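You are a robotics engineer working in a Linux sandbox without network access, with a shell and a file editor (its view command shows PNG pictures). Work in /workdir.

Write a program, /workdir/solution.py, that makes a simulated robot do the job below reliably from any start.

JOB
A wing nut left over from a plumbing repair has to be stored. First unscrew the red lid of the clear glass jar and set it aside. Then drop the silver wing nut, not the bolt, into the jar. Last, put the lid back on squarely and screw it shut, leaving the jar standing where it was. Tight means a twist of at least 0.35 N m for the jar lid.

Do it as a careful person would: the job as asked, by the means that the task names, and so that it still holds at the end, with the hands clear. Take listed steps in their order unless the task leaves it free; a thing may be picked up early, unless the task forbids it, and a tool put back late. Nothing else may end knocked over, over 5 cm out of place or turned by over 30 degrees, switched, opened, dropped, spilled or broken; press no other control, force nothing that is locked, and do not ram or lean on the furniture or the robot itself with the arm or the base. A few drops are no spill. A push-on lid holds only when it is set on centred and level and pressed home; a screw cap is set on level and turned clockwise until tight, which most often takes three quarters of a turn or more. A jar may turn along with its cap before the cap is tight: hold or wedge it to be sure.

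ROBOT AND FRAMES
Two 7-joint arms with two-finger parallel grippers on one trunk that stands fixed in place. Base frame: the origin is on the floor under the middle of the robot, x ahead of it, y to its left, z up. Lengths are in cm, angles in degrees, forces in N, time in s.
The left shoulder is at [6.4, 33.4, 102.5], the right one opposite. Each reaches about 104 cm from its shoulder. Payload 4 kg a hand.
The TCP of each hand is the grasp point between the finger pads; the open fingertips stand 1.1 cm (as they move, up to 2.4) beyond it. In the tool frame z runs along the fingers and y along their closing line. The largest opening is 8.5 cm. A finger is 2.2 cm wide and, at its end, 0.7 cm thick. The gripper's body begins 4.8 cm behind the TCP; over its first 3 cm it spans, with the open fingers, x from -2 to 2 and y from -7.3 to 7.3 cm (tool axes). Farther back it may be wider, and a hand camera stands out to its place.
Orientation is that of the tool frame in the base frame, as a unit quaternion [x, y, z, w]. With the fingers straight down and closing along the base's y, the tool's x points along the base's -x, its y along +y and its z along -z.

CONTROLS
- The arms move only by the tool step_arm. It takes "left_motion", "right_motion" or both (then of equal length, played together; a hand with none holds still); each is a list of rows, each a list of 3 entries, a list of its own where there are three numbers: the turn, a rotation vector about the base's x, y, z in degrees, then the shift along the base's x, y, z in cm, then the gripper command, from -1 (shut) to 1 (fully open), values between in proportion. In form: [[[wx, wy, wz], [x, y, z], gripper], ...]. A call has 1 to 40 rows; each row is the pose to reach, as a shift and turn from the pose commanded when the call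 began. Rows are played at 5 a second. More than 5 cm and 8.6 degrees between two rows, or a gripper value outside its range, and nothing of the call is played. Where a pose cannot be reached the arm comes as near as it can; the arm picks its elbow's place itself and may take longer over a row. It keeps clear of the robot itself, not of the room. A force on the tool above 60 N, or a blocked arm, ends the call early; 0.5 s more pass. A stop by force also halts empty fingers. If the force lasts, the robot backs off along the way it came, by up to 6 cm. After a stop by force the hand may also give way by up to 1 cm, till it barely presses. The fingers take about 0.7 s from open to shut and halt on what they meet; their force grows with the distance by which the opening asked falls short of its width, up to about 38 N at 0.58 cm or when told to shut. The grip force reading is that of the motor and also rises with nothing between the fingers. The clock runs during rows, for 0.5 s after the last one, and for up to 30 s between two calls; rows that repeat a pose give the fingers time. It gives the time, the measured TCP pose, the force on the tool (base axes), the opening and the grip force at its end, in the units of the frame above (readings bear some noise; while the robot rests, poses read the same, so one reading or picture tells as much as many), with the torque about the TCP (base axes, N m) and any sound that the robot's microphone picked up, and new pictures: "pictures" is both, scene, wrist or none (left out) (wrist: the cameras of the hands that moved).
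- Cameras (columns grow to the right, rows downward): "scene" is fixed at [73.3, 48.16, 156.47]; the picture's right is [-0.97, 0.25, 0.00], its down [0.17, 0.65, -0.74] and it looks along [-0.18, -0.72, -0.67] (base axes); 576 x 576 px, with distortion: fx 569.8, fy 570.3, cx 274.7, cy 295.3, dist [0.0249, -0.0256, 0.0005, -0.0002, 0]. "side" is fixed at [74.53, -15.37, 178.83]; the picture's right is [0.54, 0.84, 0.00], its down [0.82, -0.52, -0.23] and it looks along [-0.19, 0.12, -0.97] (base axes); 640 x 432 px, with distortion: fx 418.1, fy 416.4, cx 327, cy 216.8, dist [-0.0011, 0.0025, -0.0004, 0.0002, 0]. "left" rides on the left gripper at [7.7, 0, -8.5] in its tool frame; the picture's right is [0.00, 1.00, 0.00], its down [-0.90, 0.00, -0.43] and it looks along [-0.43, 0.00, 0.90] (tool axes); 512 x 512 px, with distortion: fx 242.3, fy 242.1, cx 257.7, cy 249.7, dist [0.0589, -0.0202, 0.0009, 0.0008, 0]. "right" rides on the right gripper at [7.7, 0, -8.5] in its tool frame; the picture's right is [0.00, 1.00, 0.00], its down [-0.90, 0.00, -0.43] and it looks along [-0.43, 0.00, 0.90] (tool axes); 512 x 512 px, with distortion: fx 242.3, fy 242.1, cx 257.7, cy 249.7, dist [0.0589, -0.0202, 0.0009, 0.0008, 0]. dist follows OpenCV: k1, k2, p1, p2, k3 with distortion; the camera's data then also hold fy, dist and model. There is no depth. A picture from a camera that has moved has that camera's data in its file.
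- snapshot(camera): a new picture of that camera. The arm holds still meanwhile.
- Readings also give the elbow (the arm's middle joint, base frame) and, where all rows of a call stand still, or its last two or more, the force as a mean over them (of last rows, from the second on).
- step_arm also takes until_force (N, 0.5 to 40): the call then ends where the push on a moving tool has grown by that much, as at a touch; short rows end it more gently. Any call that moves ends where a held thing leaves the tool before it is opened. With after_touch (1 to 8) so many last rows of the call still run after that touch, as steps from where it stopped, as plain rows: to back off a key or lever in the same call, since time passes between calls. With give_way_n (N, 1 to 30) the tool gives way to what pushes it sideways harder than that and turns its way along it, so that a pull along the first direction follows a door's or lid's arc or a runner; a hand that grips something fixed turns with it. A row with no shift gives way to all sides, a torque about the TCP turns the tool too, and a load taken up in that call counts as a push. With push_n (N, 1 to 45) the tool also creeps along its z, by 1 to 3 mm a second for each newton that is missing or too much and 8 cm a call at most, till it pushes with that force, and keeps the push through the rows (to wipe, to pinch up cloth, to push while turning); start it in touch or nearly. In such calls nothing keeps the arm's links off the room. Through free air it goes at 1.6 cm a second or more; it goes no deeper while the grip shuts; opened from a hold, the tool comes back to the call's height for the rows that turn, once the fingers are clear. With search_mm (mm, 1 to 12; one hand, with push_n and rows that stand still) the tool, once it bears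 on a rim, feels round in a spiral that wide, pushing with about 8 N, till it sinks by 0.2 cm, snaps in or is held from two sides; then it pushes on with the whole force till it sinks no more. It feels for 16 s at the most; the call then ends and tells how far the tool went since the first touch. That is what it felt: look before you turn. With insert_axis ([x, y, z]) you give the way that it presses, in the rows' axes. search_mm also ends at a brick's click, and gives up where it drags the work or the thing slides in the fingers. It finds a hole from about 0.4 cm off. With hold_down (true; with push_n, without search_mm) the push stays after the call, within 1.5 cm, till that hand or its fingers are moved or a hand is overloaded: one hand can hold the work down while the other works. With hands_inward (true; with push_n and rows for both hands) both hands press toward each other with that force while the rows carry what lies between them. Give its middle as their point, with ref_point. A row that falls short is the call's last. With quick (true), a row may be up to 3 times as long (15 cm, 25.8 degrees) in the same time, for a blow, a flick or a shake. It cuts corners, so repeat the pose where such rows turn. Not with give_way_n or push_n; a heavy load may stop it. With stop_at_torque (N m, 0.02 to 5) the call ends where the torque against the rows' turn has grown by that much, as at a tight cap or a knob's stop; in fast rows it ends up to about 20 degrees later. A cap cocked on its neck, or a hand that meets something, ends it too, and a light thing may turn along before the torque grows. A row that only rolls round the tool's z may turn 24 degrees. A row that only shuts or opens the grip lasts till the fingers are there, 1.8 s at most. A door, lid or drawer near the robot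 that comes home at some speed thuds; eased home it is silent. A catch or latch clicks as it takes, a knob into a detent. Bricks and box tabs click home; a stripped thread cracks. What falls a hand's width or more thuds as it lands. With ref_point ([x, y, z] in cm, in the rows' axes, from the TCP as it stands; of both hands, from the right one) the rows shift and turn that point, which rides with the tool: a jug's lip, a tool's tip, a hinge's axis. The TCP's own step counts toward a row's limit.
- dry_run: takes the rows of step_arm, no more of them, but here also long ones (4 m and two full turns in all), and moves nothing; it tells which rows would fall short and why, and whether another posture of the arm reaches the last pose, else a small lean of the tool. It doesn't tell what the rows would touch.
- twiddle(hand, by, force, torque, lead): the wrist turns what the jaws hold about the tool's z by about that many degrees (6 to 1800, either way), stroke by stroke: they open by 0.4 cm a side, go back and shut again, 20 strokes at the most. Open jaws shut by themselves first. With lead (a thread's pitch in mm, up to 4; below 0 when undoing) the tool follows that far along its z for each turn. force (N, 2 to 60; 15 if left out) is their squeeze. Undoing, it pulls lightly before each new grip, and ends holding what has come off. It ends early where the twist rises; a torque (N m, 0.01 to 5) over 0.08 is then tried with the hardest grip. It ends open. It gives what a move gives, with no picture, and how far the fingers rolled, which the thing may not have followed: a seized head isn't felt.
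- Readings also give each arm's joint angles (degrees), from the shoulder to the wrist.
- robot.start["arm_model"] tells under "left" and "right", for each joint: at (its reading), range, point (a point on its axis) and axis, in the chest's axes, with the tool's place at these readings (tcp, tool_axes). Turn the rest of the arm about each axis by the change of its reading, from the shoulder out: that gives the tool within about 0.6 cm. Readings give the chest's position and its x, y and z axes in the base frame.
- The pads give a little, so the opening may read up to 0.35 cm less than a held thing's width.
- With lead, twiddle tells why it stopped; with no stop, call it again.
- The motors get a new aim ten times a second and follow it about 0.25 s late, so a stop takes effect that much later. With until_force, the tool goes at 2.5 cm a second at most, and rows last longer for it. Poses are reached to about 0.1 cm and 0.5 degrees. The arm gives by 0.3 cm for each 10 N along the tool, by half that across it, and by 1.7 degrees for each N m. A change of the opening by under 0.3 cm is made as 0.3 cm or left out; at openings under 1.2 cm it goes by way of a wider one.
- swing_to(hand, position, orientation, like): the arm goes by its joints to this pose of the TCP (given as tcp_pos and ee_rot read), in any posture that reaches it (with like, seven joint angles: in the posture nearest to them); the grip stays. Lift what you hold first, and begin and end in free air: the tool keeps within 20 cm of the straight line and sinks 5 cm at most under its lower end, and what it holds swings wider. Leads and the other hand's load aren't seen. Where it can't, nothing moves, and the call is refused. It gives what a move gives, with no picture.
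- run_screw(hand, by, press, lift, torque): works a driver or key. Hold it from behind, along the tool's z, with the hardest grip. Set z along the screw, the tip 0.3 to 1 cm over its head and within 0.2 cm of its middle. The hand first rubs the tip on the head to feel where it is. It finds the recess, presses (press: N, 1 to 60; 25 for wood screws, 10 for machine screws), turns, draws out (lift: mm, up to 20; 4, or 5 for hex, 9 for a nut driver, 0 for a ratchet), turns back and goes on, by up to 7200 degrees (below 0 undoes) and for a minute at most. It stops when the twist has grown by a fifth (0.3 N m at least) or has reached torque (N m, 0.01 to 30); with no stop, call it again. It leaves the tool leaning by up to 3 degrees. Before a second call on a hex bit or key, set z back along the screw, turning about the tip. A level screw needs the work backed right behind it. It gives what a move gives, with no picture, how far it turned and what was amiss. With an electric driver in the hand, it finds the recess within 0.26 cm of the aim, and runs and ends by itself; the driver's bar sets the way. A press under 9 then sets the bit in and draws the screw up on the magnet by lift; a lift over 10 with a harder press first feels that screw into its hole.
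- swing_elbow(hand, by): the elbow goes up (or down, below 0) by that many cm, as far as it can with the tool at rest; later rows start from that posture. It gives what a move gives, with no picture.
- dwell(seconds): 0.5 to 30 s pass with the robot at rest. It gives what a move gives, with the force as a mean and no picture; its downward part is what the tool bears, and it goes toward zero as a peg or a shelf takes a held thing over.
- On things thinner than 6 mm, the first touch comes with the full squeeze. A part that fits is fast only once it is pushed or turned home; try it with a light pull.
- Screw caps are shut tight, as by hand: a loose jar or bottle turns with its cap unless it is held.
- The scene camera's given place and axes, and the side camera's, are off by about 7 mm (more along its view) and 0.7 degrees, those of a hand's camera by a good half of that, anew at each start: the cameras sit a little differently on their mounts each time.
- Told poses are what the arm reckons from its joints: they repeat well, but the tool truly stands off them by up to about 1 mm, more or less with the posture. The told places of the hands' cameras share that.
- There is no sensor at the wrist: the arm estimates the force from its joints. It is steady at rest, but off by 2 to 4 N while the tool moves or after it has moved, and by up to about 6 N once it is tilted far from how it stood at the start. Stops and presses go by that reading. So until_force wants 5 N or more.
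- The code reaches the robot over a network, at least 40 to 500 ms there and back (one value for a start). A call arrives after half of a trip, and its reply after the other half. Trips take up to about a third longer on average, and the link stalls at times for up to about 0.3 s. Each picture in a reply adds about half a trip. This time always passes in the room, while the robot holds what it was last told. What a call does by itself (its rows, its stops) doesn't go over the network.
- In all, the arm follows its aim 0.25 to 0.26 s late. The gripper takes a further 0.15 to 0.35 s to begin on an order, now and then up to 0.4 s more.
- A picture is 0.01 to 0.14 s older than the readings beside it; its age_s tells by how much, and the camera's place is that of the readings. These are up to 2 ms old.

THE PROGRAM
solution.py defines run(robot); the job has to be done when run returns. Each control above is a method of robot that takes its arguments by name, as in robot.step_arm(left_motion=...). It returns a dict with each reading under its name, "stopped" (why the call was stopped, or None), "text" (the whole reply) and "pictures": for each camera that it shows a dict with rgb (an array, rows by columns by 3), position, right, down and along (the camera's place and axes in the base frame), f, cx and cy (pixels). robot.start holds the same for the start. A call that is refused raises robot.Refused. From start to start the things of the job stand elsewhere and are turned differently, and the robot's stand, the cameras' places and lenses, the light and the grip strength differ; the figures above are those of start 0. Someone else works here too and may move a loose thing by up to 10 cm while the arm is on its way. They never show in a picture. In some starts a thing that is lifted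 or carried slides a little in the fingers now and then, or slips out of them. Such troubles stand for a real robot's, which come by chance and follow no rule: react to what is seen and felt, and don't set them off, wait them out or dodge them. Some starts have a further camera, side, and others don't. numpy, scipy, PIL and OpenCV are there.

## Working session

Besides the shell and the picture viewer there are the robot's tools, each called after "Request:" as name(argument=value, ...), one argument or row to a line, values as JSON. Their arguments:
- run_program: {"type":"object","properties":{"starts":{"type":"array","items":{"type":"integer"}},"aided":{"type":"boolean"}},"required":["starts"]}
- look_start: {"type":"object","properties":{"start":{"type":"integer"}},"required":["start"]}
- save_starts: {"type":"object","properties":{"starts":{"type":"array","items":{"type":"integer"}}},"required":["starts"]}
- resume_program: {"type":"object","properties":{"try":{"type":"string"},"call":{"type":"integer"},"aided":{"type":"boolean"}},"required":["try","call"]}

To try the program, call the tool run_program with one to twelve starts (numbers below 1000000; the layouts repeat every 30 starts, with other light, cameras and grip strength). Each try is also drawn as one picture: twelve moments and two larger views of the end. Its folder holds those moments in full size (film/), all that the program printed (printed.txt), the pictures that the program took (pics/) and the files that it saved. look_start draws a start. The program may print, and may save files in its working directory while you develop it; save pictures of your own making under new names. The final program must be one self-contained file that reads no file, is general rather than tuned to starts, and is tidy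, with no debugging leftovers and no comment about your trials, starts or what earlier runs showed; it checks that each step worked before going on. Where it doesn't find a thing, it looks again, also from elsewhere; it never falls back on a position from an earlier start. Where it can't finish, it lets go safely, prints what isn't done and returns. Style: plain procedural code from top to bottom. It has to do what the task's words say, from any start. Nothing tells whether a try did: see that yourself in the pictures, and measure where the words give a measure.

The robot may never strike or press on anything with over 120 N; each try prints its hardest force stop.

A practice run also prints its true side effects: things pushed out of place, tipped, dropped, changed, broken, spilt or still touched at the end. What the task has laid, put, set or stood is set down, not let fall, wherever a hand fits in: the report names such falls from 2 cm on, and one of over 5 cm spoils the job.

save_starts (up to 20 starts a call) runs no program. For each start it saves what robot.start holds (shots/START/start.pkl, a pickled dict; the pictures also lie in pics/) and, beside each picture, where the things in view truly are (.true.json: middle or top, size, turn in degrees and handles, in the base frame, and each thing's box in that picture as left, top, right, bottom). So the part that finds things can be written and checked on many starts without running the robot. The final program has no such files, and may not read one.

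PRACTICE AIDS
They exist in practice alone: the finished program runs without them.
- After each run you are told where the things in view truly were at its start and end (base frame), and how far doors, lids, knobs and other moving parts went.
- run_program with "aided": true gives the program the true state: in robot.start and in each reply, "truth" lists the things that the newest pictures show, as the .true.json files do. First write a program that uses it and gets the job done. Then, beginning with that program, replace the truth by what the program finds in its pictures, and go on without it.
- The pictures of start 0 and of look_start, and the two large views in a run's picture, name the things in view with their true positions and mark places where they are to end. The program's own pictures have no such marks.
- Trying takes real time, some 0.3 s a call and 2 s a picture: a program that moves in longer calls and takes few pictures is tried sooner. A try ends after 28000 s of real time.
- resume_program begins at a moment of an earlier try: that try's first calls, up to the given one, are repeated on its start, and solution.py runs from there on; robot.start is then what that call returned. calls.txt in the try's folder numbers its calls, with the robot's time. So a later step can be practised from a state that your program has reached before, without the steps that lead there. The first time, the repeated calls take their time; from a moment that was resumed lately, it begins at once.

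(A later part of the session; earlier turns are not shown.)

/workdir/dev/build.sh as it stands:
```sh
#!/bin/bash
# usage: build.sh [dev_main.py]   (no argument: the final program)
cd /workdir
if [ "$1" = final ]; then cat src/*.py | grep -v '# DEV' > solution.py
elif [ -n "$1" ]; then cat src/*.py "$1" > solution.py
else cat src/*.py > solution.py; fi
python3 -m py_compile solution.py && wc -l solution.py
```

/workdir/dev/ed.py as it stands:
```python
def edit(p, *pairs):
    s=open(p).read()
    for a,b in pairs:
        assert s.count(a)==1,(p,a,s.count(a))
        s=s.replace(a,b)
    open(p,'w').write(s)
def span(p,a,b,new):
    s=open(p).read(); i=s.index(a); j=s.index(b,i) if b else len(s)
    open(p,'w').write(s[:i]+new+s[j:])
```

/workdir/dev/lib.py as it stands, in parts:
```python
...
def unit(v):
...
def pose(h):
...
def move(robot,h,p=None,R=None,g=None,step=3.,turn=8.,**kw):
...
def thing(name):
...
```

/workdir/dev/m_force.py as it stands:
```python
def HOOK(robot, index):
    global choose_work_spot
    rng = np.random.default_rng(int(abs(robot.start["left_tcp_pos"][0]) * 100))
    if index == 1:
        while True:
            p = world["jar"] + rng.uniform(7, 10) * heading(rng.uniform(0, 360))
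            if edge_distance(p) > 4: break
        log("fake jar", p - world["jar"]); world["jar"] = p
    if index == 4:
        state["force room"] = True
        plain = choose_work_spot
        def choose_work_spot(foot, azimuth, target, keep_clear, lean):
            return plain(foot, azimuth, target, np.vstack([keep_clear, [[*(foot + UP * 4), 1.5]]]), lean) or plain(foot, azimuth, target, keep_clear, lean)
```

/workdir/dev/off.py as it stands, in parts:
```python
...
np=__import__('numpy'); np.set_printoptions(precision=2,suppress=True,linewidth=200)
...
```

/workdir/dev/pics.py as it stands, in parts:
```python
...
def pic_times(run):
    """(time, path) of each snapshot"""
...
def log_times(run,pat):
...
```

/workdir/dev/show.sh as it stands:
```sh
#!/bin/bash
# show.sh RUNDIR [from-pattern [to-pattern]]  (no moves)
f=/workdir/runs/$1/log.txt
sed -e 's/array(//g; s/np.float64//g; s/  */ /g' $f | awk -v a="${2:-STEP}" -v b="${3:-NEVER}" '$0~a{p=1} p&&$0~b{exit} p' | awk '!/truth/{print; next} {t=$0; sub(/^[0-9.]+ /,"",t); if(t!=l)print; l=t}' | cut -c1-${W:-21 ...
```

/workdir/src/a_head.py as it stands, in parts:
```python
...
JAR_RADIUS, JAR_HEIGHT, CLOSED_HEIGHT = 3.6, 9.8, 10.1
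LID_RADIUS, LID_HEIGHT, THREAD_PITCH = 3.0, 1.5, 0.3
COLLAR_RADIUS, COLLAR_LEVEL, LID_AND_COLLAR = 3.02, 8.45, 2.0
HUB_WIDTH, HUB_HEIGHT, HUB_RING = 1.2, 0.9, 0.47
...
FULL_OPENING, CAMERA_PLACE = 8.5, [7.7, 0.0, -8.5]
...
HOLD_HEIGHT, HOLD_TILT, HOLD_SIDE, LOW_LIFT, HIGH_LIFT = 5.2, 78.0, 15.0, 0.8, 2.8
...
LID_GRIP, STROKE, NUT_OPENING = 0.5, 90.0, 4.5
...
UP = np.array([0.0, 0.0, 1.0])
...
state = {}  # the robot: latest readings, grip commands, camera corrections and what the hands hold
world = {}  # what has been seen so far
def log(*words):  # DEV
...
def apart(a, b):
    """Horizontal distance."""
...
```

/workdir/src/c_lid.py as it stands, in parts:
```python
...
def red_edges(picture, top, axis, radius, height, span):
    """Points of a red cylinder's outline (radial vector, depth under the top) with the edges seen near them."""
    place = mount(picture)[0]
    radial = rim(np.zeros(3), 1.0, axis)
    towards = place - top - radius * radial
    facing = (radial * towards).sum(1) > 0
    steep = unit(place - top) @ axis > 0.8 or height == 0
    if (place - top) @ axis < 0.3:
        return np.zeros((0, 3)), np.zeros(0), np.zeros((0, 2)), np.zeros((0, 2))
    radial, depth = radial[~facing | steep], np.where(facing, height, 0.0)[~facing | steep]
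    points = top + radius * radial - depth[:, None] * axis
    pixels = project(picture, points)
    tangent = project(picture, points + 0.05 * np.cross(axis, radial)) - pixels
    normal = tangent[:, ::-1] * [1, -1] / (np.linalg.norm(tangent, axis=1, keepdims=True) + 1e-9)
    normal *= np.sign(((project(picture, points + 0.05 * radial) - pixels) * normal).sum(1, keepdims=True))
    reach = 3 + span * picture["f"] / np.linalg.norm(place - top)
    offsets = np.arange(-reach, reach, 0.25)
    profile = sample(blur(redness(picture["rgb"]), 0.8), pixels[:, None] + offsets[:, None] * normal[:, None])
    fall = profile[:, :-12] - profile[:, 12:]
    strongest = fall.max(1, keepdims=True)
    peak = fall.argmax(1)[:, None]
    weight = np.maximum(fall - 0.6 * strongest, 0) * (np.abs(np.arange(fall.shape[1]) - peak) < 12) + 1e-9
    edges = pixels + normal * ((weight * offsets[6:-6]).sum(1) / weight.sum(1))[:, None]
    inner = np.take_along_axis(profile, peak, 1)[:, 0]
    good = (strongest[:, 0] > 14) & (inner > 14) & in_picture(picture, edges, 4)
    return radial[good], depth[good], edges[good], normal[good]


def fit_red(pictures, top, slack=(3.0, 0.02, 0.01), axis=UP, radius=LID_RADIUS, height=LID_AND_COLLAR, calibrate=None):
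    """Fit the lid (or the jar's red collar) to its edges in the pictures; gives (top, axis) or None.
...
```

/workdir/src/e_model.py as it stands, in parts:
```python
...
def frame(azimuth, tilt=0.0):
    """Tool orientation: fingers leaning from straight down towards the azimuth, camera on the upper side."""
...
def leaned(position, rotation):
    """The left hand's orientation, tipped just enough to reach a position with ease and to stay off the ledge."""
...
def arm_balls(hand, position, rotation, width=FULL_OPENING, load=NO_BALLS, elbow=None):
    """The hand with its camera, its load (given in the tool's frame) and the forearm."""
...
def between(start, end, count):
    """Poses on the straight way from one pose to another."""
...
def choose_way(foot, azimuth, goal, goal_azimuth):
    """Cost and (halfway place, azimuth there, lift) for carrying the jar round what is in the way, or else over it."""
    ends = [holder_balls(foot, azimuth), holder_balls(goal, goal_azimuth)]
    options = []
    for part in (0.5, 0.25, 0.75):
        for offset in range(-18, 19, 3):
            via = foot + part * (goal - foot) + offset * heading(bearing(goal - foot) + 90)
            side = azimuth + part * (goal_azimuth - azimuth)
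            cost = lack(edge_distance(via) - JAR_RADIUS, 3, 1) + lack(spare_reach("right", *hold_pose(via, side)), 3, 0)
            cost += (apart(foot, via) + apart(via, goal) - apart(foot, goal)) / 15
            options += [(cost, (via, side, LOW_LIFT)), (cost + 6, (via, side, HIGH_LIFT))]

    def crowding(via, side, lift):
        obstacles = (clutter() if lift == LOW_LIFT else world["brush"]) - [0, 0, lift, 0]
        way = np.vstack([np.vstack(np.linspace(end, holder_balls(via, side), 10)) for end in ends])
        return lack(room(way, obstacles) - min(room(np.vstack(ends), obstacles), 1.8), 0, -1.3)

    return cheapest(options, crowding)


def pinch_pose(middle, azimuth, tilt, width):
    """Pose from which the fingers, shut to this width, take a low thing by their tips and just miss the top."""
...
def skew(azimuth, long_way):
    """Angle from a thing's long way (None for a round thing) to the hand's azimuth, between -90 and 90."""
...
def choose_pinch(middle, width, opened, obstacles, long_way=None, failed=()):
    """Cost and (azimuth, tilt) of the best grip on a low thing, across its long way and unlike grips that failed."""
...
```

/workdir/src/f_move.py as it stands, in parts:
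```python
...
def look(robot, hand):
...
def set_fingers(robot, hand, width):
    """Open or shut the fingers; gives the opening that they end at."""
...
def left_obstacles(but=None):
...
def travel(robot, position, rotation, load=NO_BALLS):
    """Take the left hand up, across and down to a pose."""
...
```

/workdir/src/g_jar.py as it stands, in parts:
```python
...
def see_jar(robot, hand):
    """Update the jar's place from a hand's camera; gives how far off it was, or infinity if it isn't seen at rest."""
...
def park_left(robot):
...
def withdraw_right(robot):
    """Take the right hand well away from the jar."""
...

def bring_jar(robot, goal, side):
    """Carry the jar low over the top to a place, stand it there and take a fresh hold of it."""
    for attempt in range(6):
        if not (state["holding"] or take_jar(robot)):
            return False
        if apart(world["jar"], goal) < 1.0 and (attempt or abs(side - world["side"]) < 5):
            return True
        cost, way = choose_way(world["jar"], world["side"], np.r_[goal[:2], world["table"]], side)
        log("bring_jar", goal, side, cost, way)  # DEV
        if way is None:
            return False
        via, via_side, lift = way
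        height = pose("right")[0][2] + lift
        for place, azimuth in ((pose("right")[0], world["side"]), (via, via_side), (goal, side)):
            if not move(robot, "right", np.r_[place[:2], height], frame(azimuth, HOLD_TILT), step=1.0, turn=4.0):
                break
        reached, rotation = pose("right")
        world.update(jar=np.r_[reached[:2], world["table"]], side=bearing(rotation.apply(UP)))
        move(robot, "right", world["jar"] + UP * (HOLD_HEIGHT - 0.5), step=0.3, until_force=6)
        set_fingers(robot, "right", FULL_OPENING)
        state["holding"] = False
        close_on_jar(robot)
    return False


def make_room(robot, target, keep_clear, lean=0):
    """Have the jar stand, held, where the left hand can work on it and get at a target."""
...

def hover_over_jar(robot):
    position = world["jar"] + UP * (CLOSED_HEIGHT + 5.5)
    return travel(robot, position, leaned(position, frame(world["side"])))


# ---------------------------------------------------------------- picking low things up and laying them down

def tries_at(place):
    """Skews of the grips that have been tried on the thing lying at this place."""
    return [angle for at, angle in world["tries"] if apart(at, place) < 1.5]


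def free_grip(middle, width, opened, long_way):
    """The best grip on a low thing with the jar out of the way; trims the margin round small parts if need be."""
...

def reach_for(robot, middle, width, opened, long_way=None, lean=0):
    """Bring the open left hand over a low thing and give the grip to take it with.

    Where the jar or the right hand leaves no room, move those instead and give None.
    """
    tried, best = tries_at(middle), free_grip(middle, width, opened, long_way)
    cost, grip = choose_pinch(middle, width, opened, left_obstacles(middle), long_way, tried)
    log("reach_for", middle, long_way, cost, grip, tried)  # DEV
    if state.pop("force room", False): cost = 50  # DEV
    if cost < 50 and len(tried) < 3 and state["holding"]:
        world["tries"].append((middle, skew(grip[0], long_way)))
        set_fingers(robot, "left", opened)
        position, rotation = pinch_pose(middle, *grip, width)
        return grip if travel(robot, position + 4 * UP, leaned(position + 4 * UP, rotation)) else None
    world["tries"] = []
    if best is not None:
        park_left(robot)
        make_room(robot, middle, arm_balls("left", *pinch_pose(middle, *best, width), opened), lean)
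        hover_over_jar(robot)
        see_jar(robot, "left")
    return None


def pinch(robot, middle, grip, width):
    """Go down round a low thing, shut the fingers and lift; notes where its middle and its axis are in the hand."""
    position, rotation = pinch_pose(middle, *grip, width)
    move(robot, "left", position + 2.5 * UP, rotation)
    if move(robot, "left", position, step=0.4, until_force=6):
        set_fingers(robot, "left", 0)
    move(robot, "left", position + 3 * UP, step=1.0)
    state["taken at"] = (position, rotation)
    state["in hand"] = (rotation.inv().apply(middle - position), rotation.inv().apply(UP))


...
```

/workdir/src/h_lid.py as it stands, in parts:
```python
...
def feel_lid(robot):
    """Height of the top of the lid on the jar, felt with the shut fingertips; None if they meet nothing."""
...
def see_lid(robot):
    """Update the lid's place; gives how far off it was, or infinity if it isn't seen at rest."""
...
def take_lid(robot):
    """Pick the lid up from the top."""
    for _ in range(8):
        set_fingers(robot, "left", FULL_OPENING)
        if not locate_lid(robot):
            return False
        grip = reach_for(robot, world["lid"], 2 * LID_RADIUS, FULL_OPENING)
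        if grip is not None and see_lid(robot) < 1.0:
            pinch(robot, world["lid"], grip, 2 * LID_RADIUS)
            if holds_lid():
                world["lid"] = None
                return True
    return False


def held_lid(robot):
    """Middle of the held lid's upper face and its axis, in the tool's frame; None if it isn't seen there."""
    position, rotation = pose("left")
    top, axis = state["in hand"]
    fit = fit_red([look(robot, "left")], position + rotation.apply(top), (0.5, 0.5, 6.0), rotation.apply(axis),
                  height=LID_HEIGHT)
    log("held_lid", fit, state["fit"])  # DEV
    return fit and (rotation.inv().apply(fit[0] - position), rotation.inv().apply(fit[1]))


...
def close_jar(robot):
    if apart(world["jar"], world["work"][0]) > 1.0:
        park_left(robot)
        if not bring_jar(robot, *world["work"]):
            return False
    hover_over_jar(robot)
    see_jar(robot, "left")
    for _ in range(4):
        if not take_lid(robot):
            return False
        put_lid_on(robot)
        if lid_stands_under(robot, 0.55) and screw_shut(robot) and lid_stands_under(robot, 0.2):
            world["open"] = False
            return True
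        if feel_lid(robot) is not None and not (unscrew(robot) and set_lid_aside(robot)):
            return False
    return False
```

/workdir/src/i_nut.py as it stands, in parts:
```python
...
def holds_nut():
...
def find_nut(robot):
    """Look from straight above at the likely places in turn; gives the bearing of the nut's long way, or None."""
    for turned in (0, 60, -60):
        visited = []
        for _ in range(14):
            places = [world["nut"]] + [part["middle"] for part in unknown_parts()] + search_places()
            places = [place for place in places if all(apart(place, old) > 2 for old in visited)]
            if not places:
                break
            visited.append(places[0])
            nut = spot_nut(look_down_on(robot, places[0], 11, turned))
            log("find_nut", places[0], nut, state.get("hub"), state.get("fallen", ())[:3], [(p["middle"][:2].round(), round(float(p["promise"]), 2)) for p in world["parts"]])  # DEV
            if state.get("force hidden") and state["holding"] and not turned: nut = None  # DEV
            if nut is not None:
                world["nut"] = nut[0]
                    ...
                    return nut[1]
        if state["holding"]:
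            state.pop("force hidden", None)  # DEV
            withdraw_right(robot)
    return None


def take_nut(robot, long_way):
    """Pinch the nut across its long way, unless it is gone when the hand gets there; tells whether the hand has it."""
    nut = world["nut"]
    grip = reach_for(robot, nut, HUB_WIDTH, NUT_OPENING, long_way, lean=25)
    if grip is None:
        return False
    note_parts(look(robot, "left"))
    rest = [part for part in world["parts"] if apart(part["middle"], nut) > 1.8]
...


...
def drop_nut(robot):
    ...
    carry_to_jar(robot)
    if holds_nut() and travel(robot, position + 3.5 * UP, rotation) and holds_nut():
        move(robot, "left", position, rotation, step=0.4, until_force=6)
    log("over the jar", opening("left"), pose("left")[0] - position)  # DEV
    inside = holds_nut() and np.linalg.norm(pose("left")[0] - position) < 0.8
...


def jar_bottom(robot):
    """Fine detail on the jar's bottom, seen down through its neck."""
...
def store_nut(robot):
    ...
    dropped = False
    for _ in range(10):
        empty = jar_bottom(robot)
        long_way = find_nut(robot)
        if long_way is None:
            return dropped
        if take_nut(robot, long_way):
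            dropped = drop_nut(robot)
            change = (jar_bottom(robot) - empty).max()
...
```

```bash
cd /workdir && cat > dev/t16.py <<'E'
import sys,glob,pickle,numpy as np,re
for d in sorted(glob.glob('/workdir/runs/02[6-9]_*')+glob.glob('/workdir/runs/03[01]_*')):
    try:
        s,w1=pickle.load(open(f'{d}/step1.pkl','rb')); s,w=pickle.load(open(f'{d}/step6.pkl','rb'))
    except Exception: continue
    f=lambda ps:' '.join(f"({p['at'][0]:.0f},{p['at'][1]:.0f}){p['promise']:.2f}" for p in ps)
    L=open(d+'/log.txt').read()
    hops=[l.split()[0] for l in L.split('\n') if 'bring_jar' in l and '2.8)' in l]
    print(d[14:], 'S:',f(w1['parts']),'| E:',f(w['parts']),'| jar',w['jar'][:2].round(),'home',w['home'][0][:2].round(), 'HOP' if hops else '', hops or '')
E
python3 dev/t16.py; W=250 dev/show.sh 031_start98 | grep -n -A14 "bring_jar.*2.8)" | cut -c1-200 | head -50
```

```text
026_start60 S: (69,-12)0.76 (72,6)0.04 | E: (61,-15)0.27 (72,6)0.04 | jar [66.  2.] home [ 85. -13.]  
026_start61 S: (79,6)0.37 (73,6)0.09 | E: (67,18)1.23 (71,18)1.19 (74,18)0.90 (73,6)0.40 (87,18)0.36 (73,11)0.32 (70,5)0.20 (85,18)-0.09 | jar [65. 12.] home [ 86. -18.] HOP ['354.5']
026_start62 S: (64,16)0.68 (81,2)0.11 | E: (81,2)0.11 | jar [67.  3.] home [67. -6.]  
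026_start63 S: (56,6)0.52 (50,-0)0.28 (59,20)0.03 | E: (60,20)0.65 (60,20)0.34 (51,0)0.29 | jar [59. -7.] home [79. -4.]  
026_start64 S: (63,-10)0.56 (75,14)0.16 | E: (75,14)0.61 (63,-10)0.33 (75,14)0.16 | jar [63.  4.] home [ 61. -17.] HOP ['364.6']
026_start65 S: (67,7)0.53 (82,11)0.04 | E: (59,1)0.20 (82,10)0.13 | jar [64. -3.] home [ 86. -14.]  
026_start66 S: (83,21)0.70 (87,16)0.02 | E: (89,21)0.35 | jar [69.  6.] home [69.  6.]  
026_start67 S: (77,12)0.58 (60,-14)0.29 (84,11)0.02 | E: (86,11)0.53 (60,-14)0.29 | jar [64. -1.] home [73.  2.]  
026_start68 S: (75,-6)0.92 (80,5)0.20 | E: (80,6)0.47 | jar [69. 13.] home [ 72. -16.] HOP ['52.0']
026_start69 S: (85,1)0.70 (80,11)0.04 | E: (80,11)0.04 | jar [62. -2.] home [ 79. -13.]  
026_start70 S: (87,0)0.62 (80,10)0.11 | E: (80,10)0.11 | jar [65.  0.] home [ 70. -14.]  
026_start71 S: (72,5)0.66 (79,4)0.07 | E: (60,-6)0.39 (81,4)0.20 (76,23)0.08 | jar [65. 16.] home [ 92. -20.]  
027_start36 S: (83,21)0.58 (88,16)0.01 | E: (89,21)0.50 | jar [69.  6.] home [69.  6.]  
027_start39 S: (87,0)0.83 (56,12)0.28 (56,20)0.20 (83,16)0.05 | E: (56,12)0.28 (56,20)0.20 (83,16)0.05 | jar [63. -1.] home [ 79. -13.]  
027_start40 S: (87,1)0.81 (61,2)0.22 (61,-22)0.21 (80,11)0.11 (61,9)-0.01 | E: (61,2)0.22 (61,-22)0.21 (80,11)0.11 (61,9)-0.01 | jar [69. 10.] home [ 69. -14.]  
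027_start72 S: (71,11)0.57 (41,1)0.32 (77,27)0.15 | E: (41,1)0.32 (77,7)0.21 (78,20)0.19 | jar [57. -5.] home [57. -5.]  
027_start73 S: (68,13)0.38 (81,-2)0.04 | E: (80,3)0.10 | jar [67.  3.] home [ 96. -13.]  
027_start74 S: (71,12)0.35 (89,15)0.12 | E: (89,16)0.30 | jar [65.  0.] home [ 95. -15.]  
027_start75 S: (58,14)0.72 (55,-15)0.31 (82,10)0.01 | E: (55,-15)0.31 (82,10)0.01 | jar [64. -0.] home [75.  2.]  
027_start76 S: (75,6)0.72 (91,16)0.08 | E: (92,10)0.47 (76,22)0.25 | jar [63. -1.] home [84. -6.]  
027_start77 S: (72,-5)0.91 (80,2)0.10 | E: (80,2)0.55 (61,-14)0.09 | jar [65.  4.] home [ 64. -24.]  
027_start78 S: (89,12)0.59 (93,16)0.08 | E: (94,16)0.08 | jar [67.  5.] home [ 81. -17.]  
027_start79 S: (66,12)0.88 (60,-10)0.32 (81,1)0.19 | E: (60,-10)0.32 (59,13)-0.09 | jar [65.  0.] home [91. -3.]  
027_start96 S: (82,21)0.70 (55,-4)0.29 (84,-37)0.21 (86,21)0.07 | E: (89,21)0.41 (55,-4)0.29 (84,-37)0.21 | jar [69.  6.] home [68.  6.]  
028_start30 S: (68,-12)0.64 (71,6)0.06 (68,18)-0.15 | E: (72,5)0.66 (60,-27)0.44 (72,5)0.26 (71,6)0.06 (61,-2)-0.13 (68,18)-0.15 | jar [64. 11.] home [ 85. -14.]  
028_start31 S: (78,6)0.56 (72,6)0.12 | E: (73,6)0.23 (73,11)0.21 (69,4)0.16 | jar [65. 12.] home [ 86. -18.] HOP ['330.6']
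028_start32 S: (63,17)0.49 (81,3)0.05 | E: (75,6)0.15 (81,3)0.05 | jar [66.  3.] home [68. -6.]  
028_start33 S: (56,6)0.79 (51,-0)0.43 (60,21)0.16 | E: (62,8)1.17 (60,20)0.76 (62,8)0.76 (69,32)0.60 (51,0)0.44 (50,0)0.24 (50,25)0.17 (60,21)0.14 (65,32)0.11 (61,25)0.10 (50,4)-0.03 | jar [58. -9.] home [79. -4.]  
028_start34 S: (63,-10)0.44 (63,-10)0.32 (75,14)0.01 | E: (63,-10)0.26 (75,14)0.01 (55,-10)-0.13 | jar [65.  4.] home [ 61. -17.]  
028_start35 S: (67,7)0.45 (82,10)0.04 | E: (61,-14)0.51 (83,6)0.34 | jar [63. -3.] home [ 85. -14.]  
028_start43 S: (61,-10)0.46 (68,14)0.44 (81,-2)0.05 | E: (79,2)0.12 (79,3)-0.09 | jar [67.  4.] home [ 96. -13.]  
028_start44 S: (71,12)0.54 (60,-10)0.35 (89,16)0.14 | E: (60,22)0.64 (60,-10)0.35 (89,16)0.30 (87,22)-0.04 | jar [65.  1.] home [ 96. -15.]  
028_start45 S: (58,15)0.85 (55,-14)0.26 (79,11)0.17 (80,6)0.04 | E: (55,-14)0.26 (79,11)0.17 (80,6)0.04 | jar [64.  1.] home [75.  2.]  
028_start46 S: (75,7)0.79 (92,16)0.14 | E: (92,16)0.38 (80,22)0.30 | jar [64. -1.] home [84. -6.]  
028_start49 S: (67,13)0.58 (81,2)0.05 | E: (64,23)0.38 (76,4)0.19 (80,2)0.08 (63,23)0.05 (75,22)-0.07 (73,23)-0.08 (77,23)-0.14 | jar [65.  1.] home [91. -3.]  
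028_start79 S: (66,12)0.95 (60,-10)0.32 (60,-10)0.21 (80,1)0.11 | E: (60,-10)0.32 (60,-10)0.21 (59,7)0.04 (80,2)-0.01 (60,21)-0.02 (74,22)-0.15 | jar [65. -1.] home [91. -3.]  
029_start48 S: (89,12)0.48 (93,16)0.04 | E: (94,10)0.66 (93,11)0.53 (94,11)0.19 | jar [65.  0.] home [ 81. -16.]  
031_start105 S: (58,15)0.63 (80,11)0.24 (81,6)-0.01 | E: (80,11)0.24 (81,6)-0.01 | jar [65.  1.] home [75.  2.]  
031_start108 S: (89,12)0.48 (93,15)0.03 | E: (95,16)0.15 (95,16)0.09 | jar [67.  5.] home [ 81. -16.]  
031_start109 S: (66,13)0.69 (81,2)0.10 | E: (81,1)-0.08 (73,22)-0.14 | jar [65.  0.] home [91. -3.]  
031_start90 S: (69,-13)0.76 (72,6)0.03 | E: (72,6)0.03 | jar [65.  0.] home [ 85. -14.]  
031_start91 S: (78,5)0.52 (60,-14)0.31 (72,5)0.10 | E: (60,-14)0.31 (73,10)0.26 | jar [65. 11.] home [ 86. -18.]  
031_start92 S: (64,16)0.41 (81,2)0.08 | E: (61,22)1.34 (63,11)0.26 (81,2)0.08 | jar [67.  4.] home [67. -6.]  
031_start93 S: (56,6)0.84 (50,-0)0.42 (59,20)0.05 | E: (51,0)0.32 (60,20)0.30 (60,20)0.25 (59,20)0.05 (51,1)-0.12 | jar [59. -8.] home [79. -4.]  
031_start94 S: (63,-9)0.77 (75,15)0.17 | E: (75,15)0.17 | jar [62.  6.] home [ 61. -18.]  
031_start95 S: (68,7)0.82 (60,-14)0.06 (82,11)0.05 | E: (82,11)0.58 (82,11)0.22 (60,-14)0.06 (82,11)0.05 | jar [64. -2.] home [ 85. -14.]  
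031_start97 S: (78,12)0.48 (85,11)0.27 (87,11)-0.01 | E: (86,11)0.34 | jar [65. 11.] home [73.  2.]  
031_start98 S: (75,-6)0.44 (66,-14)0.23 (80,11)0.20 (81,6)0.10 | E: (80,5)0.80 (80,5)0.33 (77,17)0.26 (77,17)0.24 (66,-14)0.23 (80,11)0.20 | jar [70. 12.] home [ 72. -16.] HOP ['188.2', '268.4']
031_start99 S: (87,1)0.75 (81,16)0.11 | E: (81,16)0.11 | jar [64. -1.] home [ 79. -13.]  
124:188.2 bring_jar [ 69.15 -20.69 79.99] 30 6.04 ([72.22360436, -4.5066144 , 79.99008154]), 7.460839677926092, 2.8)
125-191.3 move right [69.2 11.61 87.85] miss [ 0.06 -0.02 0.06] F [-2.1, -0.9, 0.0] Tz 0.08 -0.53 op 6.72 J [ 52 72 -12 62 -77 -76 48] 
126-195.3 move right [72.22 -4.51 87.85] miss [-0.08 0.07 0.08] F [-1.7, 2.1, 4.3] Tz 0.1 -0.36 op 6.69 J [ 31 58 -4 107 -29 -67 10] 
127-199.3 move right [ 69.15 -20.69 87.85] miss [0.03 0.06 0.04] F [-2.2, 4.0, 5.2] Tz 0.09 -0.58 op 6.69 J [ 0 57 6 120 34 -78 -6] 
128-200.6 move right [ 69.18 -20.63 84.69] miss [-0.03 -0.04 3.22] F [-0.8, 0.0, 3.0] Tz 0.13 -0.26 op 6.63 J [ 0 57 6 120 34 -78 -6] stopped in row 3 (right hand): the force on the tool changed by as
129-202.7 fingers right 8.5 8.49 0.0
130-202.7 close_on_jar [ 69.04 -20.52 79.97] [ 69.15 -20.68 87.9 ] ([ 0.01, -0.04, -0.02, -0. , 0. , -1.36]), [(72, 72)])
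131-204.7 move right [ 69.04 -20.52 85.19] miss [ 0.08 -0.08 -0.11] F [1.3, -0.2, -1.0] Tz 0.1 -0.14 op 8.49 J [ 0 61 6 119 34 -80 -5] 
132-206.9 fingers right 0 6.93 32.5
133-206.9 travel gap 8.97 height 106.2
134-212.1 move left [ 69.04 -20.52 106.2 ] miss [0.02 0.04 0.13] F [3.7, 0.3, 0.7] Tz -0.1 -0.15 op 8.52 J [ 41 52 3 32 -3 60 -69] 
135-214.3 move left [ 69.04 -20.52 95.59] miss [-0.05 -0.08 -0.13] F [1.5, 0.3, 0.7] Tz 0.0 -0.15 op 8.52 J [ 41 58 3 36 -4 56 -69] 
136-215.6 see_jar left [ 69.36 -20.32 79.99] ([ 0.02, 0.05, -0. , -0. , 0. , -0.29]), [(70, 72)])
137-216.9 fingers left 8.5 8.52 0.1
138-216.9 travel gap 3.25 height 99.49
--
178:268.4 bring_jar [69.26 11.59 79.8 ] -15.08 6.04 ([72.30910115, -4.35534786, 79.99008154]), 7.460207608254056, 2.8)
179-269.7 move right [ 69.09 -20.61 87.92] miss [0.01 0.02 0.04] F [-1.4, -0.2, -1.6] Tz 0.1 -0.44 op 6.93 J [ 0 56 6 120 34 -78 -6] 
180-273.7 move right [72.31 -4.36 87.92] miss [ 0.01 0.01 -0.07] F [-1.1, -0.8, -1.0] Tz 0.07 -0.45 op 6.93 J [ 31 58 -4 107 -29 -66 11] 
181-277.9 move right [69.26 11.59 87.92] miss [-0.03 -0.05 0.03] F [-1.8, 0.1, -1.2] Tz 0.09 -0.28 op 6.93 J [ 53 72 -9 63 -79 -74 48] 
182-281.1 move right [69.23 11.54 84.69] miss [0.05 0.08 0.58] F [-0.3, -1.0, 2.0] Tz 0.09 -0.02 op 6.93 J [ 53 75 -9 61 -79 -74 46] stopped in row 11 (right hand): the force on the tool changed by as
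183-282.5 fingers right 8.5 8.52 0.1
184-282.5 close_on_jar [69.2 11.85 79.96] [69.28 11.62 85.28] ([ 0.12, 0.01, -0.03, -0. , 0. , -1.13]), [(72, 72)])
185-283.6 move right [69.2 11.85 85.19] miss [-0.08 -0.05 0.01] F [0.4, -0.7, 2.1] Tz 0.07 -0.26 op 8.52 J [ 53 75 -9 61 -79 -74 46] 
186-285.7 fingers right 0 6.96 32.8
187-285.7 travel gap 7.42 height 106.15
188-289.1 move left [ 69.2 11.85 106.15] miss [0.03 0.06 0.13] F [1.1, 0.5, 1.7] Tz 0.15 -0.25 op 8.52 J [21 47 9 33 -7 91 -1] 
189-290.6 move left [69.2 11.85 95.59] miss [-0.04 0.05 -0.01] F [0.6, 1.4, -0.5] Tz 0.08 -0.3 op 8.52 J [21 57 9 32 -7 92 -1] 
190-292.0 see_jar left [69.62 11.8 79.99] ([-0.04, 0.1 , -0. , -0. , -0. , -0.19]), [(68, 68)])
191-293.2 fingers left 8.5 8.52 0.0
192-293.2 travel gap 6.07 height 99.99
```

```bash
cd /workdir && cp -r src src_v2 && python3 - <<'E'
exec(open('dev/ed.py').read())
edit('src/c_lid.py',
('''    """Points of a red cylinder's outline (radial vector, depth under the top) with the edges seen near them."""
''','''    """Points of a red cylinder's outline (radial vector, depth under the top) with the edges seen near them.

    From a low angle, or with no height given, only the far edge of its upper face is taken.
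    """
'''),
('''    steep = unit(place - top) @ axis > 0.8 or height == 0
    if (place - top) @ axis < 0.3:
        return np.zeros((0, 3)), np.zeros(0), np.zeros((0, 2)), np.zeros((0, 2))
    radial, depth = radial[~facing | steep], np.where(facing, height, 0.0)[~facing | steep]
''','''    if (place - top) @ axis < 0.3:
        return np.zeros((0, 3)), np.zeros(0), np.zeros((0, 2)), np.zeros((0, 2))
    taken = ~facing | (height is not None and (height == 0 or unit(place - top) @ axis > 0.8))
    radial, depth = radial[taken], facing[taken] * (height or 0.0)
'''))
edit('src/h_lid.py',
('''    fit = fit_red([look(robot, "left")], position + rotation.apply(top), (0.5, 0.5, 6.0), rotation.apply(axis),
                  height=LID_HEIGHT)
''','''    fit = fit_red([look(robot, "left")], position + rotation.apply(top), (0.5, 0.5, 6.0), rotation.apply(axis),
                  height=None)
'''),
('''        grip = reach_for(robot, world["lid"], 2 * LID_RADIUS, FULL_OPENING)
        if grip is not None and see_lid(robot) < 1.0:
''','''        grip = choose_grip(world["lid"], 2 * LID_RADIUS, FULL_OPENING)
        if grip is None or not state["holding"]:
            move_jar_from(robot, world["lid"], 2 * LID_RADIUS, FULL_OPENING)
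            check_jar(robot)
        elif reach_over(robot, world["lid"], grip, 2 * LID_RADIUS) and see_lid(robot) < 1.0:
'''),
('''    if apart(world["jar"], world["work"][0]) > 1.0:
        park_left(robot)
        if not bring_jar(robot, *world["work"]):
            return False
    hover_over_jar(robot)
    see_jar(robot, "left")
''','''    if not state["holding"] or apart(world["jar"], world["work"][0]) > 1.0:
        park_left(robot)
        if not bring_jar(robot, *world["work"]):
            return False
    check_jar(robot)
'''),
('''    hover_over_jar(robot)
    height = None if np.isinf(see_jar(robot, "left")) else feel_lid(robot)
''','''    height = feel_lid(robot) if check_jar(robot) else None
'''))
edit('src/g_jar.py',
('''def bring_jar(robot, goal, side):
''','''def jar_clearance(robot):
    """How high the carried jar hangs over the top; zero if it isn't seen in its place in the right hand."""
    level, shape = (COLLAR_LEVEL, {"radius": COLLAR_RADIUS, "height": 0}) if world["open"] else (CLOSED_HEIGHT, {})
    guess = pose("right")[0] + UP * (level - HOLD_HEIGHT - 0.4)
    fit = fit_red([look(robot, "right")], guess, (0.3, 2, 0.01), **shape)
    log("jar_clearance", fit and fit[0][2] - level - world["table"], state["fit"])  # DEV
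    return fit[0][2] - level - world["table"] if fit else 0.0


def carry_jar(robot, stops, lift):
    """Lift the jar and take it by some (place, azimuth) stops; over small parts, halt if it sinks in the fingers."""
    height, high = pose("right")[0][2] + lift, lift > LOW_LIFT
    for place, azimuth in [(pose("right")[0], world["side"])] + stops:
        start, end = pose("right"), (np.r_[place[:2], height], frame(azimuth, HOLD_TILT))
        for leg in between(start, end, 2 + high * int(apart(start[0], place) / 3))[1:]:
            if not move(robot, "right", *leg, step=1.0, turn=4.0) or high and jar_clearance(robot) < lift - 1.0:
                return


def bring_jar(robot, goal, side):
'''),
('''        height = pose("right")[0][2] + lift
        for place, azimuth in ((pose("right")[0], world["side"]), (via, via_side), (goal, side)):
            if not move(robot, "right", np.r_[place[:2], height], frame(azimuth, HOLD_TILT), step=1.0, turn=4.0):
                break
''','''        carry_jar(robot, [(via, via_side), (goal, side)], lift)
'''),
('''    return travel(robot, position, leaned(position, frame(world["side"])))

''','''    return travel(robot, position, leaned(position, frame(world["side"])))


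def check_jar(robot):
    """Update the jar's place from straight above; tells whether it was seen."""
    hover_over_jar(robot)
    return np.isfinite(see_jar(robot, "left"))

'''))
span('src/g_jar.py','def reach_for(','def pinch(','''def choose_grip(middle, width, opened, long_way=None):
    """The next grip to try on a low thing; None if the jar or the right hand leaves no room, or after three failed."""
    tried = tries_at(middle)
    if len(tried) < 3 and free_grip(middle, width, opened, long_way) is not None:
        cost, grip = choose_pinch(middle, width, opened, left_obstacles(middle), long_way, tried)
        log("reach_for", middle, long_way, cost, grip, tried)  # DEV
        if state.get("force room", 0) > 0: cost = 50; state["force room"] -= 1  # DEV
        if cost < 50:
            world["tries"].append((middle, skew(grip[0], long_way)))
            return grip
    world["tries"] = []
    return None


def move_jar_from(robot, middle, width, opened, long_way=None, lean=0):
    """Take the jar out of the way of the best grip on a low thing."""
    grip = free_grip(middle, width, opened, long_way)
    if grip is not None:
        park_left(robot)
        make_room(robot, middle, arm_balls("left", *pinch_pose(middle, *grip, width), opened), lean)


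def reach_over(robot, middle, grip, width):
    position, rotation = pinch_pose(middle, *grip, width)
    return travel(robot, position + 4 * UP, leaned(position + 4 * UP, rotation))


''')
edit('src/e_model.py',("(cost + 6, (via, side, HIGH_LIFT))","(cost + 12, (via, side, HIGH_LIFT))"))
edit('src/i_nut.py',
('''    for turned in (0, 60, -60):
''','''    for turned in (0,) if state["holding"] else (0, 60, -60):
'''),
('''        if state["holding"]:
            state.pop("force hidden", None)  # DEV
            withdraw_right(robot)
''',''),
('''def take_nut(robot, long_way):
    """Pinch the nut across its long way, unless it is gone when the hand gets there; tells whether the hand has it."""
    nut = world["nut"]
    grip = reach_for(robot, nut, HUB_WIDTH, NUT_OPENING, long_way, lean=25)
    if grip is None:
        return False
''','''def give_way(robot, long_way):
    """Make the nut easier to see and to reach: take the right hand away or, if that didn't do, move the jar."""
    if state["holding"]:
        withdraw_right(robot)
    else:
        move_jar_from(robot, world["nut"], HUB_WIDTH, NUT_OPENING, long_way, lean=25)
    check_jar(robot)


def take_nut(robot, grip):
    """Pinch the nut, unless it is gone when the hand gets there; tells whether the hand has it."""
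    nut = world["nut"]
    set_fingers(robot, "left", NUT_OPENING)
    if not reach_over(robot, nut, grip, HUB_WIDTH):
        return False
'''),
('''    if holds_nut() and travel(robot, position + 3.5 * UP, rotation) and holds_nut():
        move(robot, "left", position, rotation, step=0.4, until_force=6)
''','''    over = holds_nut() and travel(robot, position + 3.5 * UP, rotation)
    if over and holds_nut() and (state["holding"] or see_jar(robot, "left") < 1.0):
        move(robot, "left", position, rotation, step=0.4, until_force=6)
'''),
('''    for _ in range(10):
        empty = jar_bottom(robot)
        long_way = find_nut(robot)
        if long_way is None:
            return dropped
        if take_nut(robot, long_way):
''','''    for _ in range(14):
        empty = jar_bottom(robot)
        long_way = find_nut(robot)
        if long_way is None and not state["holding"]:
            return dropped
        grip = None if long_way is None else choose_grip(world["nut"], HUB_WIDTH, NUT_OPENING, long_way)
        if grip is None:
            give_way(robot, long_way)
        elif take_nut(robot, grip):
'''))
E
sed -i 's/state\["force room"\] = True/state["force room"] = int(rng.integers(1, 3))/' dev/m_force.py
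dev/build.sh; cat dev/pics.py dev/lib.py | head -80; awk 'length>120 && !/# DEV/{print FILENAME": "FNR": "length}' src/*.py
```

```text
1574 solution.py
import sys,glob,json,re,os
def pic_times(run):
    """(time, path) of each snapshot"""
    calls=[l.split() for l in open(f'/workdir/runs/{run}/calls.txt') if l[0].isdigit()]
    ts=[float(c[1]) for c in calls if c[3]=='snapshot']
    fs=sorted(f for f in glob.glob(f'/workdir/runs/{run}/pics/*.png') if not os.path.basename(f).startswith('000'))
    assert len(ts)==len(fs),(run,len(ts),len(fs))
    return list(zip(ts,fs))
def log_times(run,pat):
    return [(float(l.split()[0]),l) for l in open(f'/workdir/runs/{run}/log.txt') if re.search(pat,l) and l[0].isdigit()]
def pics_at(run,pat):
    """the last picture taken at each log line that matches"""
    pt=pic_times(run); out=[]
    for t,l in log_times(run,pat):
        c=[p for p in pt if p[0]<=t+1.2]
        if c: out.append((c[-1][1],l))
    return out
import numpy as np, cv2
from scipy.spatial.transform import Rotation as Rot
def unit(v):
    v=np.asarray(v,float); return v/np.linalg.norm(v)
S={}
def upd(r):
    S['r']=r; return r
def pose(h):
    r=S['r']; return np.array(r[h+'_tcp_pos'],float), Rot.from_quat(r[h+'_ee_rot'])
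def frame(az,tilt,roll=0):
    """tilt from vertical toward azimuth az; roll 0: camera on the far/top side"""
    a,t=np.radians([az,tilt])
    h=np.array([np.cos(a),np.sin(a),0]); up=np.array([0,0,1.])
    z=h*np.sin(t)-up*np.cos(t); x=h*np.cos(t)+up*np.sin(t)
    return Rot.from_matrix(np.column_stack([x,np.cross(z,x),z]))*Rot.from_euler('z',roll,degrees=True)
G={'left':1.,'right':1.}
def rows(h,p,R,g,step=3.,turn=8.):
    p0,R0=pose(h)
    d=np.asarray(p,float)-p0; w=(R*R0.inv()).as_rotvec(degrees=True)
    n=int(max(1,np.ceil(np.linalg.norm(d)/step),np.ceil(np.linalg.norm(w)/turn)))
    return [[list(map(float,w*k/n)),list(map(float,d*k/n)),g] for k in range(1,n+1)]
def move(robot,h,p=None,R=None,g=None,step=3.,turn=8.,**kw):
    p0,R0=pose(h)
    if g is not None: G[h]=g
    r=upd(robot.step_arm(**{h+'_motion':rows(h,p0 if p is None else p,R0 if R is None else R,G[h],step,turn)},**kw))
    brief(h)
    return r
def brief(h,tag=''):
    r=S['r']
    print(tag,h,'t',r['time_s'],r[h+'_tcp_pos'],np.round(pose(h)[1].as_matrix()[:,2],3),'F',r[h+'_ft_force'],'T',r[h+'_torque'],'op',r[h+'_opening'],r[h+'_gripper_force'],'J',r[h+'_joint angles'],'stop',r['stopped'])
from scipy.optimize import least_squares
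def fk(robot,h,q):
    m=robot.start['arm_model'][h] if 'arm_model' in robot.start else MODEL[h]
    R=Rot.identity(); t=np.zeros(3); pts=[]
    for a,p,d in zip(m['axis'],m['point'],np.radians(np.array(q)-m['at'])):
        p=np.array(p); pts.append(R.apply(p)+t)
        r=Rot.from_rotvec(unit(a)*d); t=t+R.apply(p-r.apply(p)); R=R*r
    c=np.array(S['r']['chest position'])
    return R.apply(m['tcp'])+t+c, R*Rot.from_matrix(np.array(m['tool_axes']).T), np.array(pts)+c
def ik(robot,h,p,R,q0):
    q0=np.array(q0,float)
    def res(q):
        a,b,_=fk(robot,h,q)
        return np.r_[a-p,(b*R.inv()).as_rotvec(degrees=True)*.5,.02*q[2],.001*(q-q0)]
    s=least_squares(res,q0); return s.x
def swing(robot,h,p,R,q0):
    q=ik(robot,h,p,R,q0); print('ik',np.round(q))
    r=upd(robot.swing_to(hand=h,position=list(map(float,p)),orientation=list(map(float,R.as_quat())),like=list(map(float,q))))
    brief(h,'swing'); return r
def grip(robot,h,g,n=2,**kw):
    G[h]=g
    r=upd(robot.step_arm(**{h+'_motion':[[[0,0,0],[0,0,0],g]]*n},**kw)); brief(h,'grip'); return r
def thing(name):
    for t in S['r'].get('truth',[]):
        if t['name']==name: return t
def tr():
    print('   truth',[(t['name'],t.get('centre'),t.get('yaw'),t.get('tilt')) for t in S['r']['truth'] if 'centre' in t])
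src/e_model.py: 216: 123
src/g_jar.py: 50: 121
src/g_jar.py: 59: 123
src/g_jar.py: 103: 121
src/i_nut.py: 76: 121
src/i_nut.py: 97: 121
```

```bash
cd /workdir && cat dev/t14.py | head -40; ls runs/031_start98/pics | head -5; cat runs/031_start98/pics/$(ls runs/031_start98/pics | grep json | grep -v true | tail -1)
```

```text
exec(open('/workdir/dev/off.py').read())
for run,st in (('026_start61',6),('026_start64',6),('028_start31',6),('026_start68',1)):
    s,w=pickle.load(open(f'/workdir/runs/{run}/step{st}.pkl','rb')); state.update(s); world.clear(); world.update(w)
    print(run,'jar',w['jar'][:2].round(),w['side'],'home',w.get('home'),'nut',w['nut'][:2].round(),'low',w['low'].round(),[(p['middle'][:2].round().tolist(),round(float(p['promise']),2),len(p['balls'])) for p in w['parts']])
000_left.json
000_left.png
000_right.json
000_right.png
000_scene.json
{"position": [59.69, -18.87, 114.41], "right": [0.2632, -0.9647, -0.0042], "down": [-0.5852, -0.1562, -0.7957], "along": [0.767, 0.2118, -0.6058], "f": 242.3, "cx": 257.7, "cy": 249.7, "fy": 242.1, "dist": [0.0589, -0.0202, 0.0009, 0.0008, 0], "model": "radial", "age_s": 0.022}
```

```bash
cd /workdir && cat dev/off.py; cat > dev/t17.py <<'E'
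exec(open('/workdir/dev/off.py').read())
exec(open('/workdir/dev/pics.py').read())
import json
from PIL import Image
def load(f,cam):
    d=json.load(open(f[:-4]+'.json')); d['rgb']=np.array(Image.open(f).convert('RGB')); d['camera']=cam; return d
for d in sorted(glob.glob('/workdir/runs/031_*')):
    run=d.split('/')[-1]
    s,w=pickle.load(open(f'{d}/step6.pkl','rb')); state.update(s); world.clear(); world.update(w)
    t_open=[t for t,l in log_times(run,'STEP set the lid')][0]; t_shut=[t for t,l in log_times(run,'STEP stand the jar')][0]
    pt=pic_times(run)
    for t,l in log_times(run,'close_on_jar'):
        f=min(pt,key=lambda p:abs(p[0]-t-0.3) if 'right' in p[1] else 99)[1]
        pic=load(f,'right')
        nums=re.findall(r'\[([^\]]*)\]',l)
        foot=np.array(nums[0].split(),float); tcp=np.array(nums[1].split(),float)
        opened=t_open<t<t_shut
        level, shape = (COLLAR_LEVEL, {"radius": COLLAR_RADIUS, "height": 0}) if opened else (CLOSED_HEIGHT, {})
        out=[]
        for slide in (0,0.5,1,1.5,2,2.8):
            guess=np.r_[foot[:2],world['table']]+UP*(level+slide-0.4)
            fit=fit_red([pic],guess,(0.3,2,0.01),**shape)
            out.append(None if not fit else round(fit[0][2]-level-world['table'],2))
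        print(run,t,opened,round(tcp[2]-80,1),out)
E
python3 dev/t17.py
```

```text
import sys; sys.path.insert(0,'/workdir/dev')
from cam import loadpic, truth; from mont import mont
import glob,json,pickle,time
np=__import__('numpy'); np.set_printoptions(precision=2,suppress=True,linewidth=200)
src=''.join(open(f).read() for f in sorted(glob.glob('/workdir/src/*.py')))
exec(compile(src,'sol','exec'))
def reset():
    state['correction']={'left':np.zeros(6),'right':np.zeros(6)}
def lp(f):
    p=loadpic(f); p['camera']=f[:-4].split('_')[-1]; return p
reset()
def rundir(i): return f'/workdir/runs/{"011" if i<10 else "012"}_start{i}'
def views(i): return [lp(f) for f in sorted(glob.glob(rundir(i)+'/pics/*_left.png'))[1:]]
BOLT=[(71.8,9),(72.4,9),(80,.6),(59.7,24),(75,17.4),(83.1,9),(87.9,19),(85.7,9),(80.1,9),(81.8,14),(80,13.8),(80,1.8),(77.8,24),(80,.9),(90,14),(80.9,9),(92.5,14),(80,5.1),(93.8,14),(80,-.1)]
MOVED={3:(56.4,.8,20),15:(59.9,10.1,-132),17:(64.3,-.7,47)}
def nut_truth(i):
    t=truth(i)['wing nut']; return np.array(t['centre'][:2]+[t['yaw']])
def covered(p,i,extra=True):
    ax=np.array([p['right'],p['down'],p['along']]); T=np.array([[0,1,0],[-.9,0,-.43],[-.43,0,.9]])
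    R=Rotation.from_matrix(ax.T@T); tcp=p['position']-R.apply([7.7,0,-8.5])
    Tr=truth(i); j=np.array(Tr['glass jar']['centre'])-[0,0,4.9]
    p['arms']=arm_balls('left',tcp,R); world['jar']=j; return p
TOPS=[(59,18),(59,18),(59,23),(49,33),(54,23),(59,18),(54,28),(59,18),(64,18),(54,23),(59,18),(59,23),(39,33),(59,23),(59,23),(54,18),(54,23),(59,18),(59,23),(59,23)]
def setworld(i):
    world.update(table=80.,lid=None,parts=[],brush=NO_BALLS,low=np.array([TOPS[i][0],TOPS[i][1]-66.]),high=np.array([TOPS[i][0]+42.,TOPS[i][1]]))
031_start105 46.3 False 5.1 [np.float64(-0.04), np.float64(-0.04), np.float64(-0.04), np.float64(-0.04), np.float64(-0.04), None]
031_start105 57.5 False 5.2 [np.float64(-0.03), np.float64(-0.03), np.float64(-0.03), np.float64(-0.03), np.float64(-0.03), None]
031_start105 305.0 False 5.1 [np.float64(-0.04), np.float64(-0.04), np.float64(-0.04), np.float64(-0.04), np.float64(-0.04), None]
031_start108 50.9 False 5.2 [np.float64(-0.07), np.float64(-0.07), np.float64(-0.06), np.float64(-0.06), np.float64(-0.06), None]
031_start108 66.5 False 5.2 [np.float64(-0.08), np.float64(-0.08), np.float64(-0.08), np.float64(-0.08), np.float64(-0.08), None]
031_start108 344.0 False 5.3 [np.float64(-0.06), np.float64(-0.06), np.float64(-0.06), np.float64(-0.06), np.float64(-0.06), None]
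031_start109 45.3 False 5.2 [np.float64(0.07), np.float64(0.07), np.float64(0.07), np.float64(0.07), np.float64(0.07), None]
031_start109 64.1 False 5.2 [np.float64(0.04), np.float64(0.04), np.float64(0.04), np.float64(0.04), np.float64(0.04), None]
031_start109 335.9 False 6.0 [np.float64(0.07), np.float64(0.07), np.float64(0.07), np.float64(0.07), np.float64(0.07), None]
031_start90 51.8 False 5.2 [np.float64(-0.02), np.float64(-0.02), np.float64(-0.02), np.float64(-0.02), np.float64(-0.02), None]
031_start90 73.2 False 5.2 [np.float64(-0.0), np.float64(-0.0), np.float64(-0.0), np.float64(-0.0), np.float64(-0.0), None]
031_start90 334.8 False 5.2 [np.float64(-0.01), np.float64(-0.01), np.float64(-0.01), np.float64(-0.01), np.float64(-0.01), None]
031_start91 45.1 False 5.1 [np.float64(-0.19), np.float64(-0.19), np.float64(-0.19), np.float64(-0.19), np.float64(-0.19), None]
031_start91 63.0 False 5.0 [np.float64(-0.19), np.float64(-0.19), np.float64(-0.19), np.float64(-0.19), np.float64(-0.19), None]
031_start91 326.3 False 4.9 [np.float64(-0.19), np.float64(-0.19), np.float64(-0.19), np.float64(-0.19), np.float64(-0.19), None]
031_start92 43.0 False 5.1 [np.float64(-0.14), np.float64(-0.14), np.float64(-0.14), np.float64(-0.14), np.float64(-0.14), None]
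031_start92 53.3 False 5.1 [np.float64(-0.12), np.float64(-0.12), np.float64(-0.12), np.float64(-0.12), np.float64(-0.11), None]
031_start92 310.6 False 5.2 [np.float64(-0.12), np.float64(-0.12), np.float64(-0.12), np.float64(-0.12), np.float64(-0.12), None]
031_start93 50.4 False 5.1 [np.float64(-0.08), np.float64(-0.08), np.float64(-0.08), np.float64(-0.08), np.float64(-0.08), None]
031_start93 70.7 False 5.2 [np.float64(-0.07), np.float64(-0.07), np.float64(-0.07), np.float64(-0.07), np.float64(-0.06), None]
031_start93 334.4 False 5.2 [np.float64(-0.06), np.float64(-0.06), np.float64(-0.06), np.float64(-0.06), np.float64(-0.06), None]
031_start94 43.8 False 5.2 [np.float64(-0.01), np.float64(-0.01), np.float64(-0.01), np.float64(-0.01), np.float64(-0.01), None]
031_start94 89.9 False 5.2 [np.float64(0.01), np.float64(0.01), np.float64(0.01), np.float64(0.01), np.float64(0.01), None]
031_start94 366.0 False 5.2 [np.float64(-0.02), np.float64(-0.02), np.float64(-0.02), np.float64(-0.02), np.float64(-0.02), None]
031_start95 51.1 False 5.1 [np.float64(-0.04), np.float64(-0.04), np.float64(-0.04), np.float64(-0.04), np.float64(-0.04), None]
031_start95 67.5 False 5.3 [np.float64(0.0), np.float64(0.0), np.float64(0.0), np.float64(0.0), np.float64(0.0), None]
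031_start95 340.1 False 5.2 [np.float64(-0.0), np.float64(-0.0), np.float64(-0.0), np.float64(-0.0), np.float64(-0.0), None]
031_start97 48.3 False 5.2 [np.float64(-0.04), np.float64(-0.04), np.float64(-0.04), np.float64(-0.04), np.float64(-0.04), None]
031_start97 61.5 False 5.2 [np.float64(0.01), np.float64(0.01), np.float64(0.01), np.float64(0.01), np.float64(0.01), None]
031_start97 319.0 False 5.2 [np.float64(-0.04), np.float64(-0.04), np.float64(-0.04), np.float64(-0.04), np.float64(-0.04), None]
031_start98 45.1 False 5.0 [np.float64(-0.35), np.float64(-0.35), np.float64(-0.35), np.float64(-0.35), np.float64(-0.35), None]
031_start98 66.0 False 5.0 [np.float64(-0.24), np.float64(-0.24), np.float64(-0.24), np.float64(-0.24), np.float64(-0.24), None]
031_start98 202.7 True 7.9 [np.float64(-0.48), np.float64(-0.47), np.float64(-0.47), np.float64(-0.47), np.float64(-0.47), np.float64(-0.46)]
031_start98 282.5 True 5.3 [np.float64(-0.37), np.float64(-0.37), np.float64(-0.37), np.float64(-0.37), np.float64(-0.36), None]
031_start98 427.4 False 5.2 [np.float64(-0.29), np.float64(-0.29), np.float64(-0.29), np.float64(-0.29), np.float64(-0.29), None]
031_start99 44.2 False 5.0 [np.float64(-0.26), np.float64(-0.26), np.float64(-0.26), np.float64(-0.26), None, None]
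031_start99 57.0 False 5.0 [np.float64(-0.26), np.float64(-0.25), np.float64(-0.25), np.float64(-0.25), np.float64(-0.25), None]
031_start99 298.8 False 4.9 [np.float64(-0.25), np.float64(-0.25), np.float64(-0.25), np.float64(-0.24), np.float64(-0.24), None]
```

```bash
cd /workdir && cat > dev/m_force.py <<'E'


def HOOK(robot, index):
    global choose_work_spot, choose_way
    rng = np.random.default_rng(int(abs(robot.start["left_tcp_pos"][0]) * 100))
    if index == 1:
        plain_way = choose_way
        def choose_way(*args):
            cost, way = plain_way(*args)
            return cost, way and (way[0], way[1], HIGH_LIFT)
    if index == 4:
        state["force room"] = int(rng.integers(1, 3))
        plain = choose_work_spot
        def choose_work_spot(foot, azimuth, target, keep_clear, lean):
            return plain(foot, azimuth, target, np.vstack([keep_clear, [[*(foot + UP * 4), 1.5]]]), lean) or plain(foot, azimuth, target, keep_clear, lean)
E
dev/build.sh dev/m_force.py
```

```text
1589 solution.py
```

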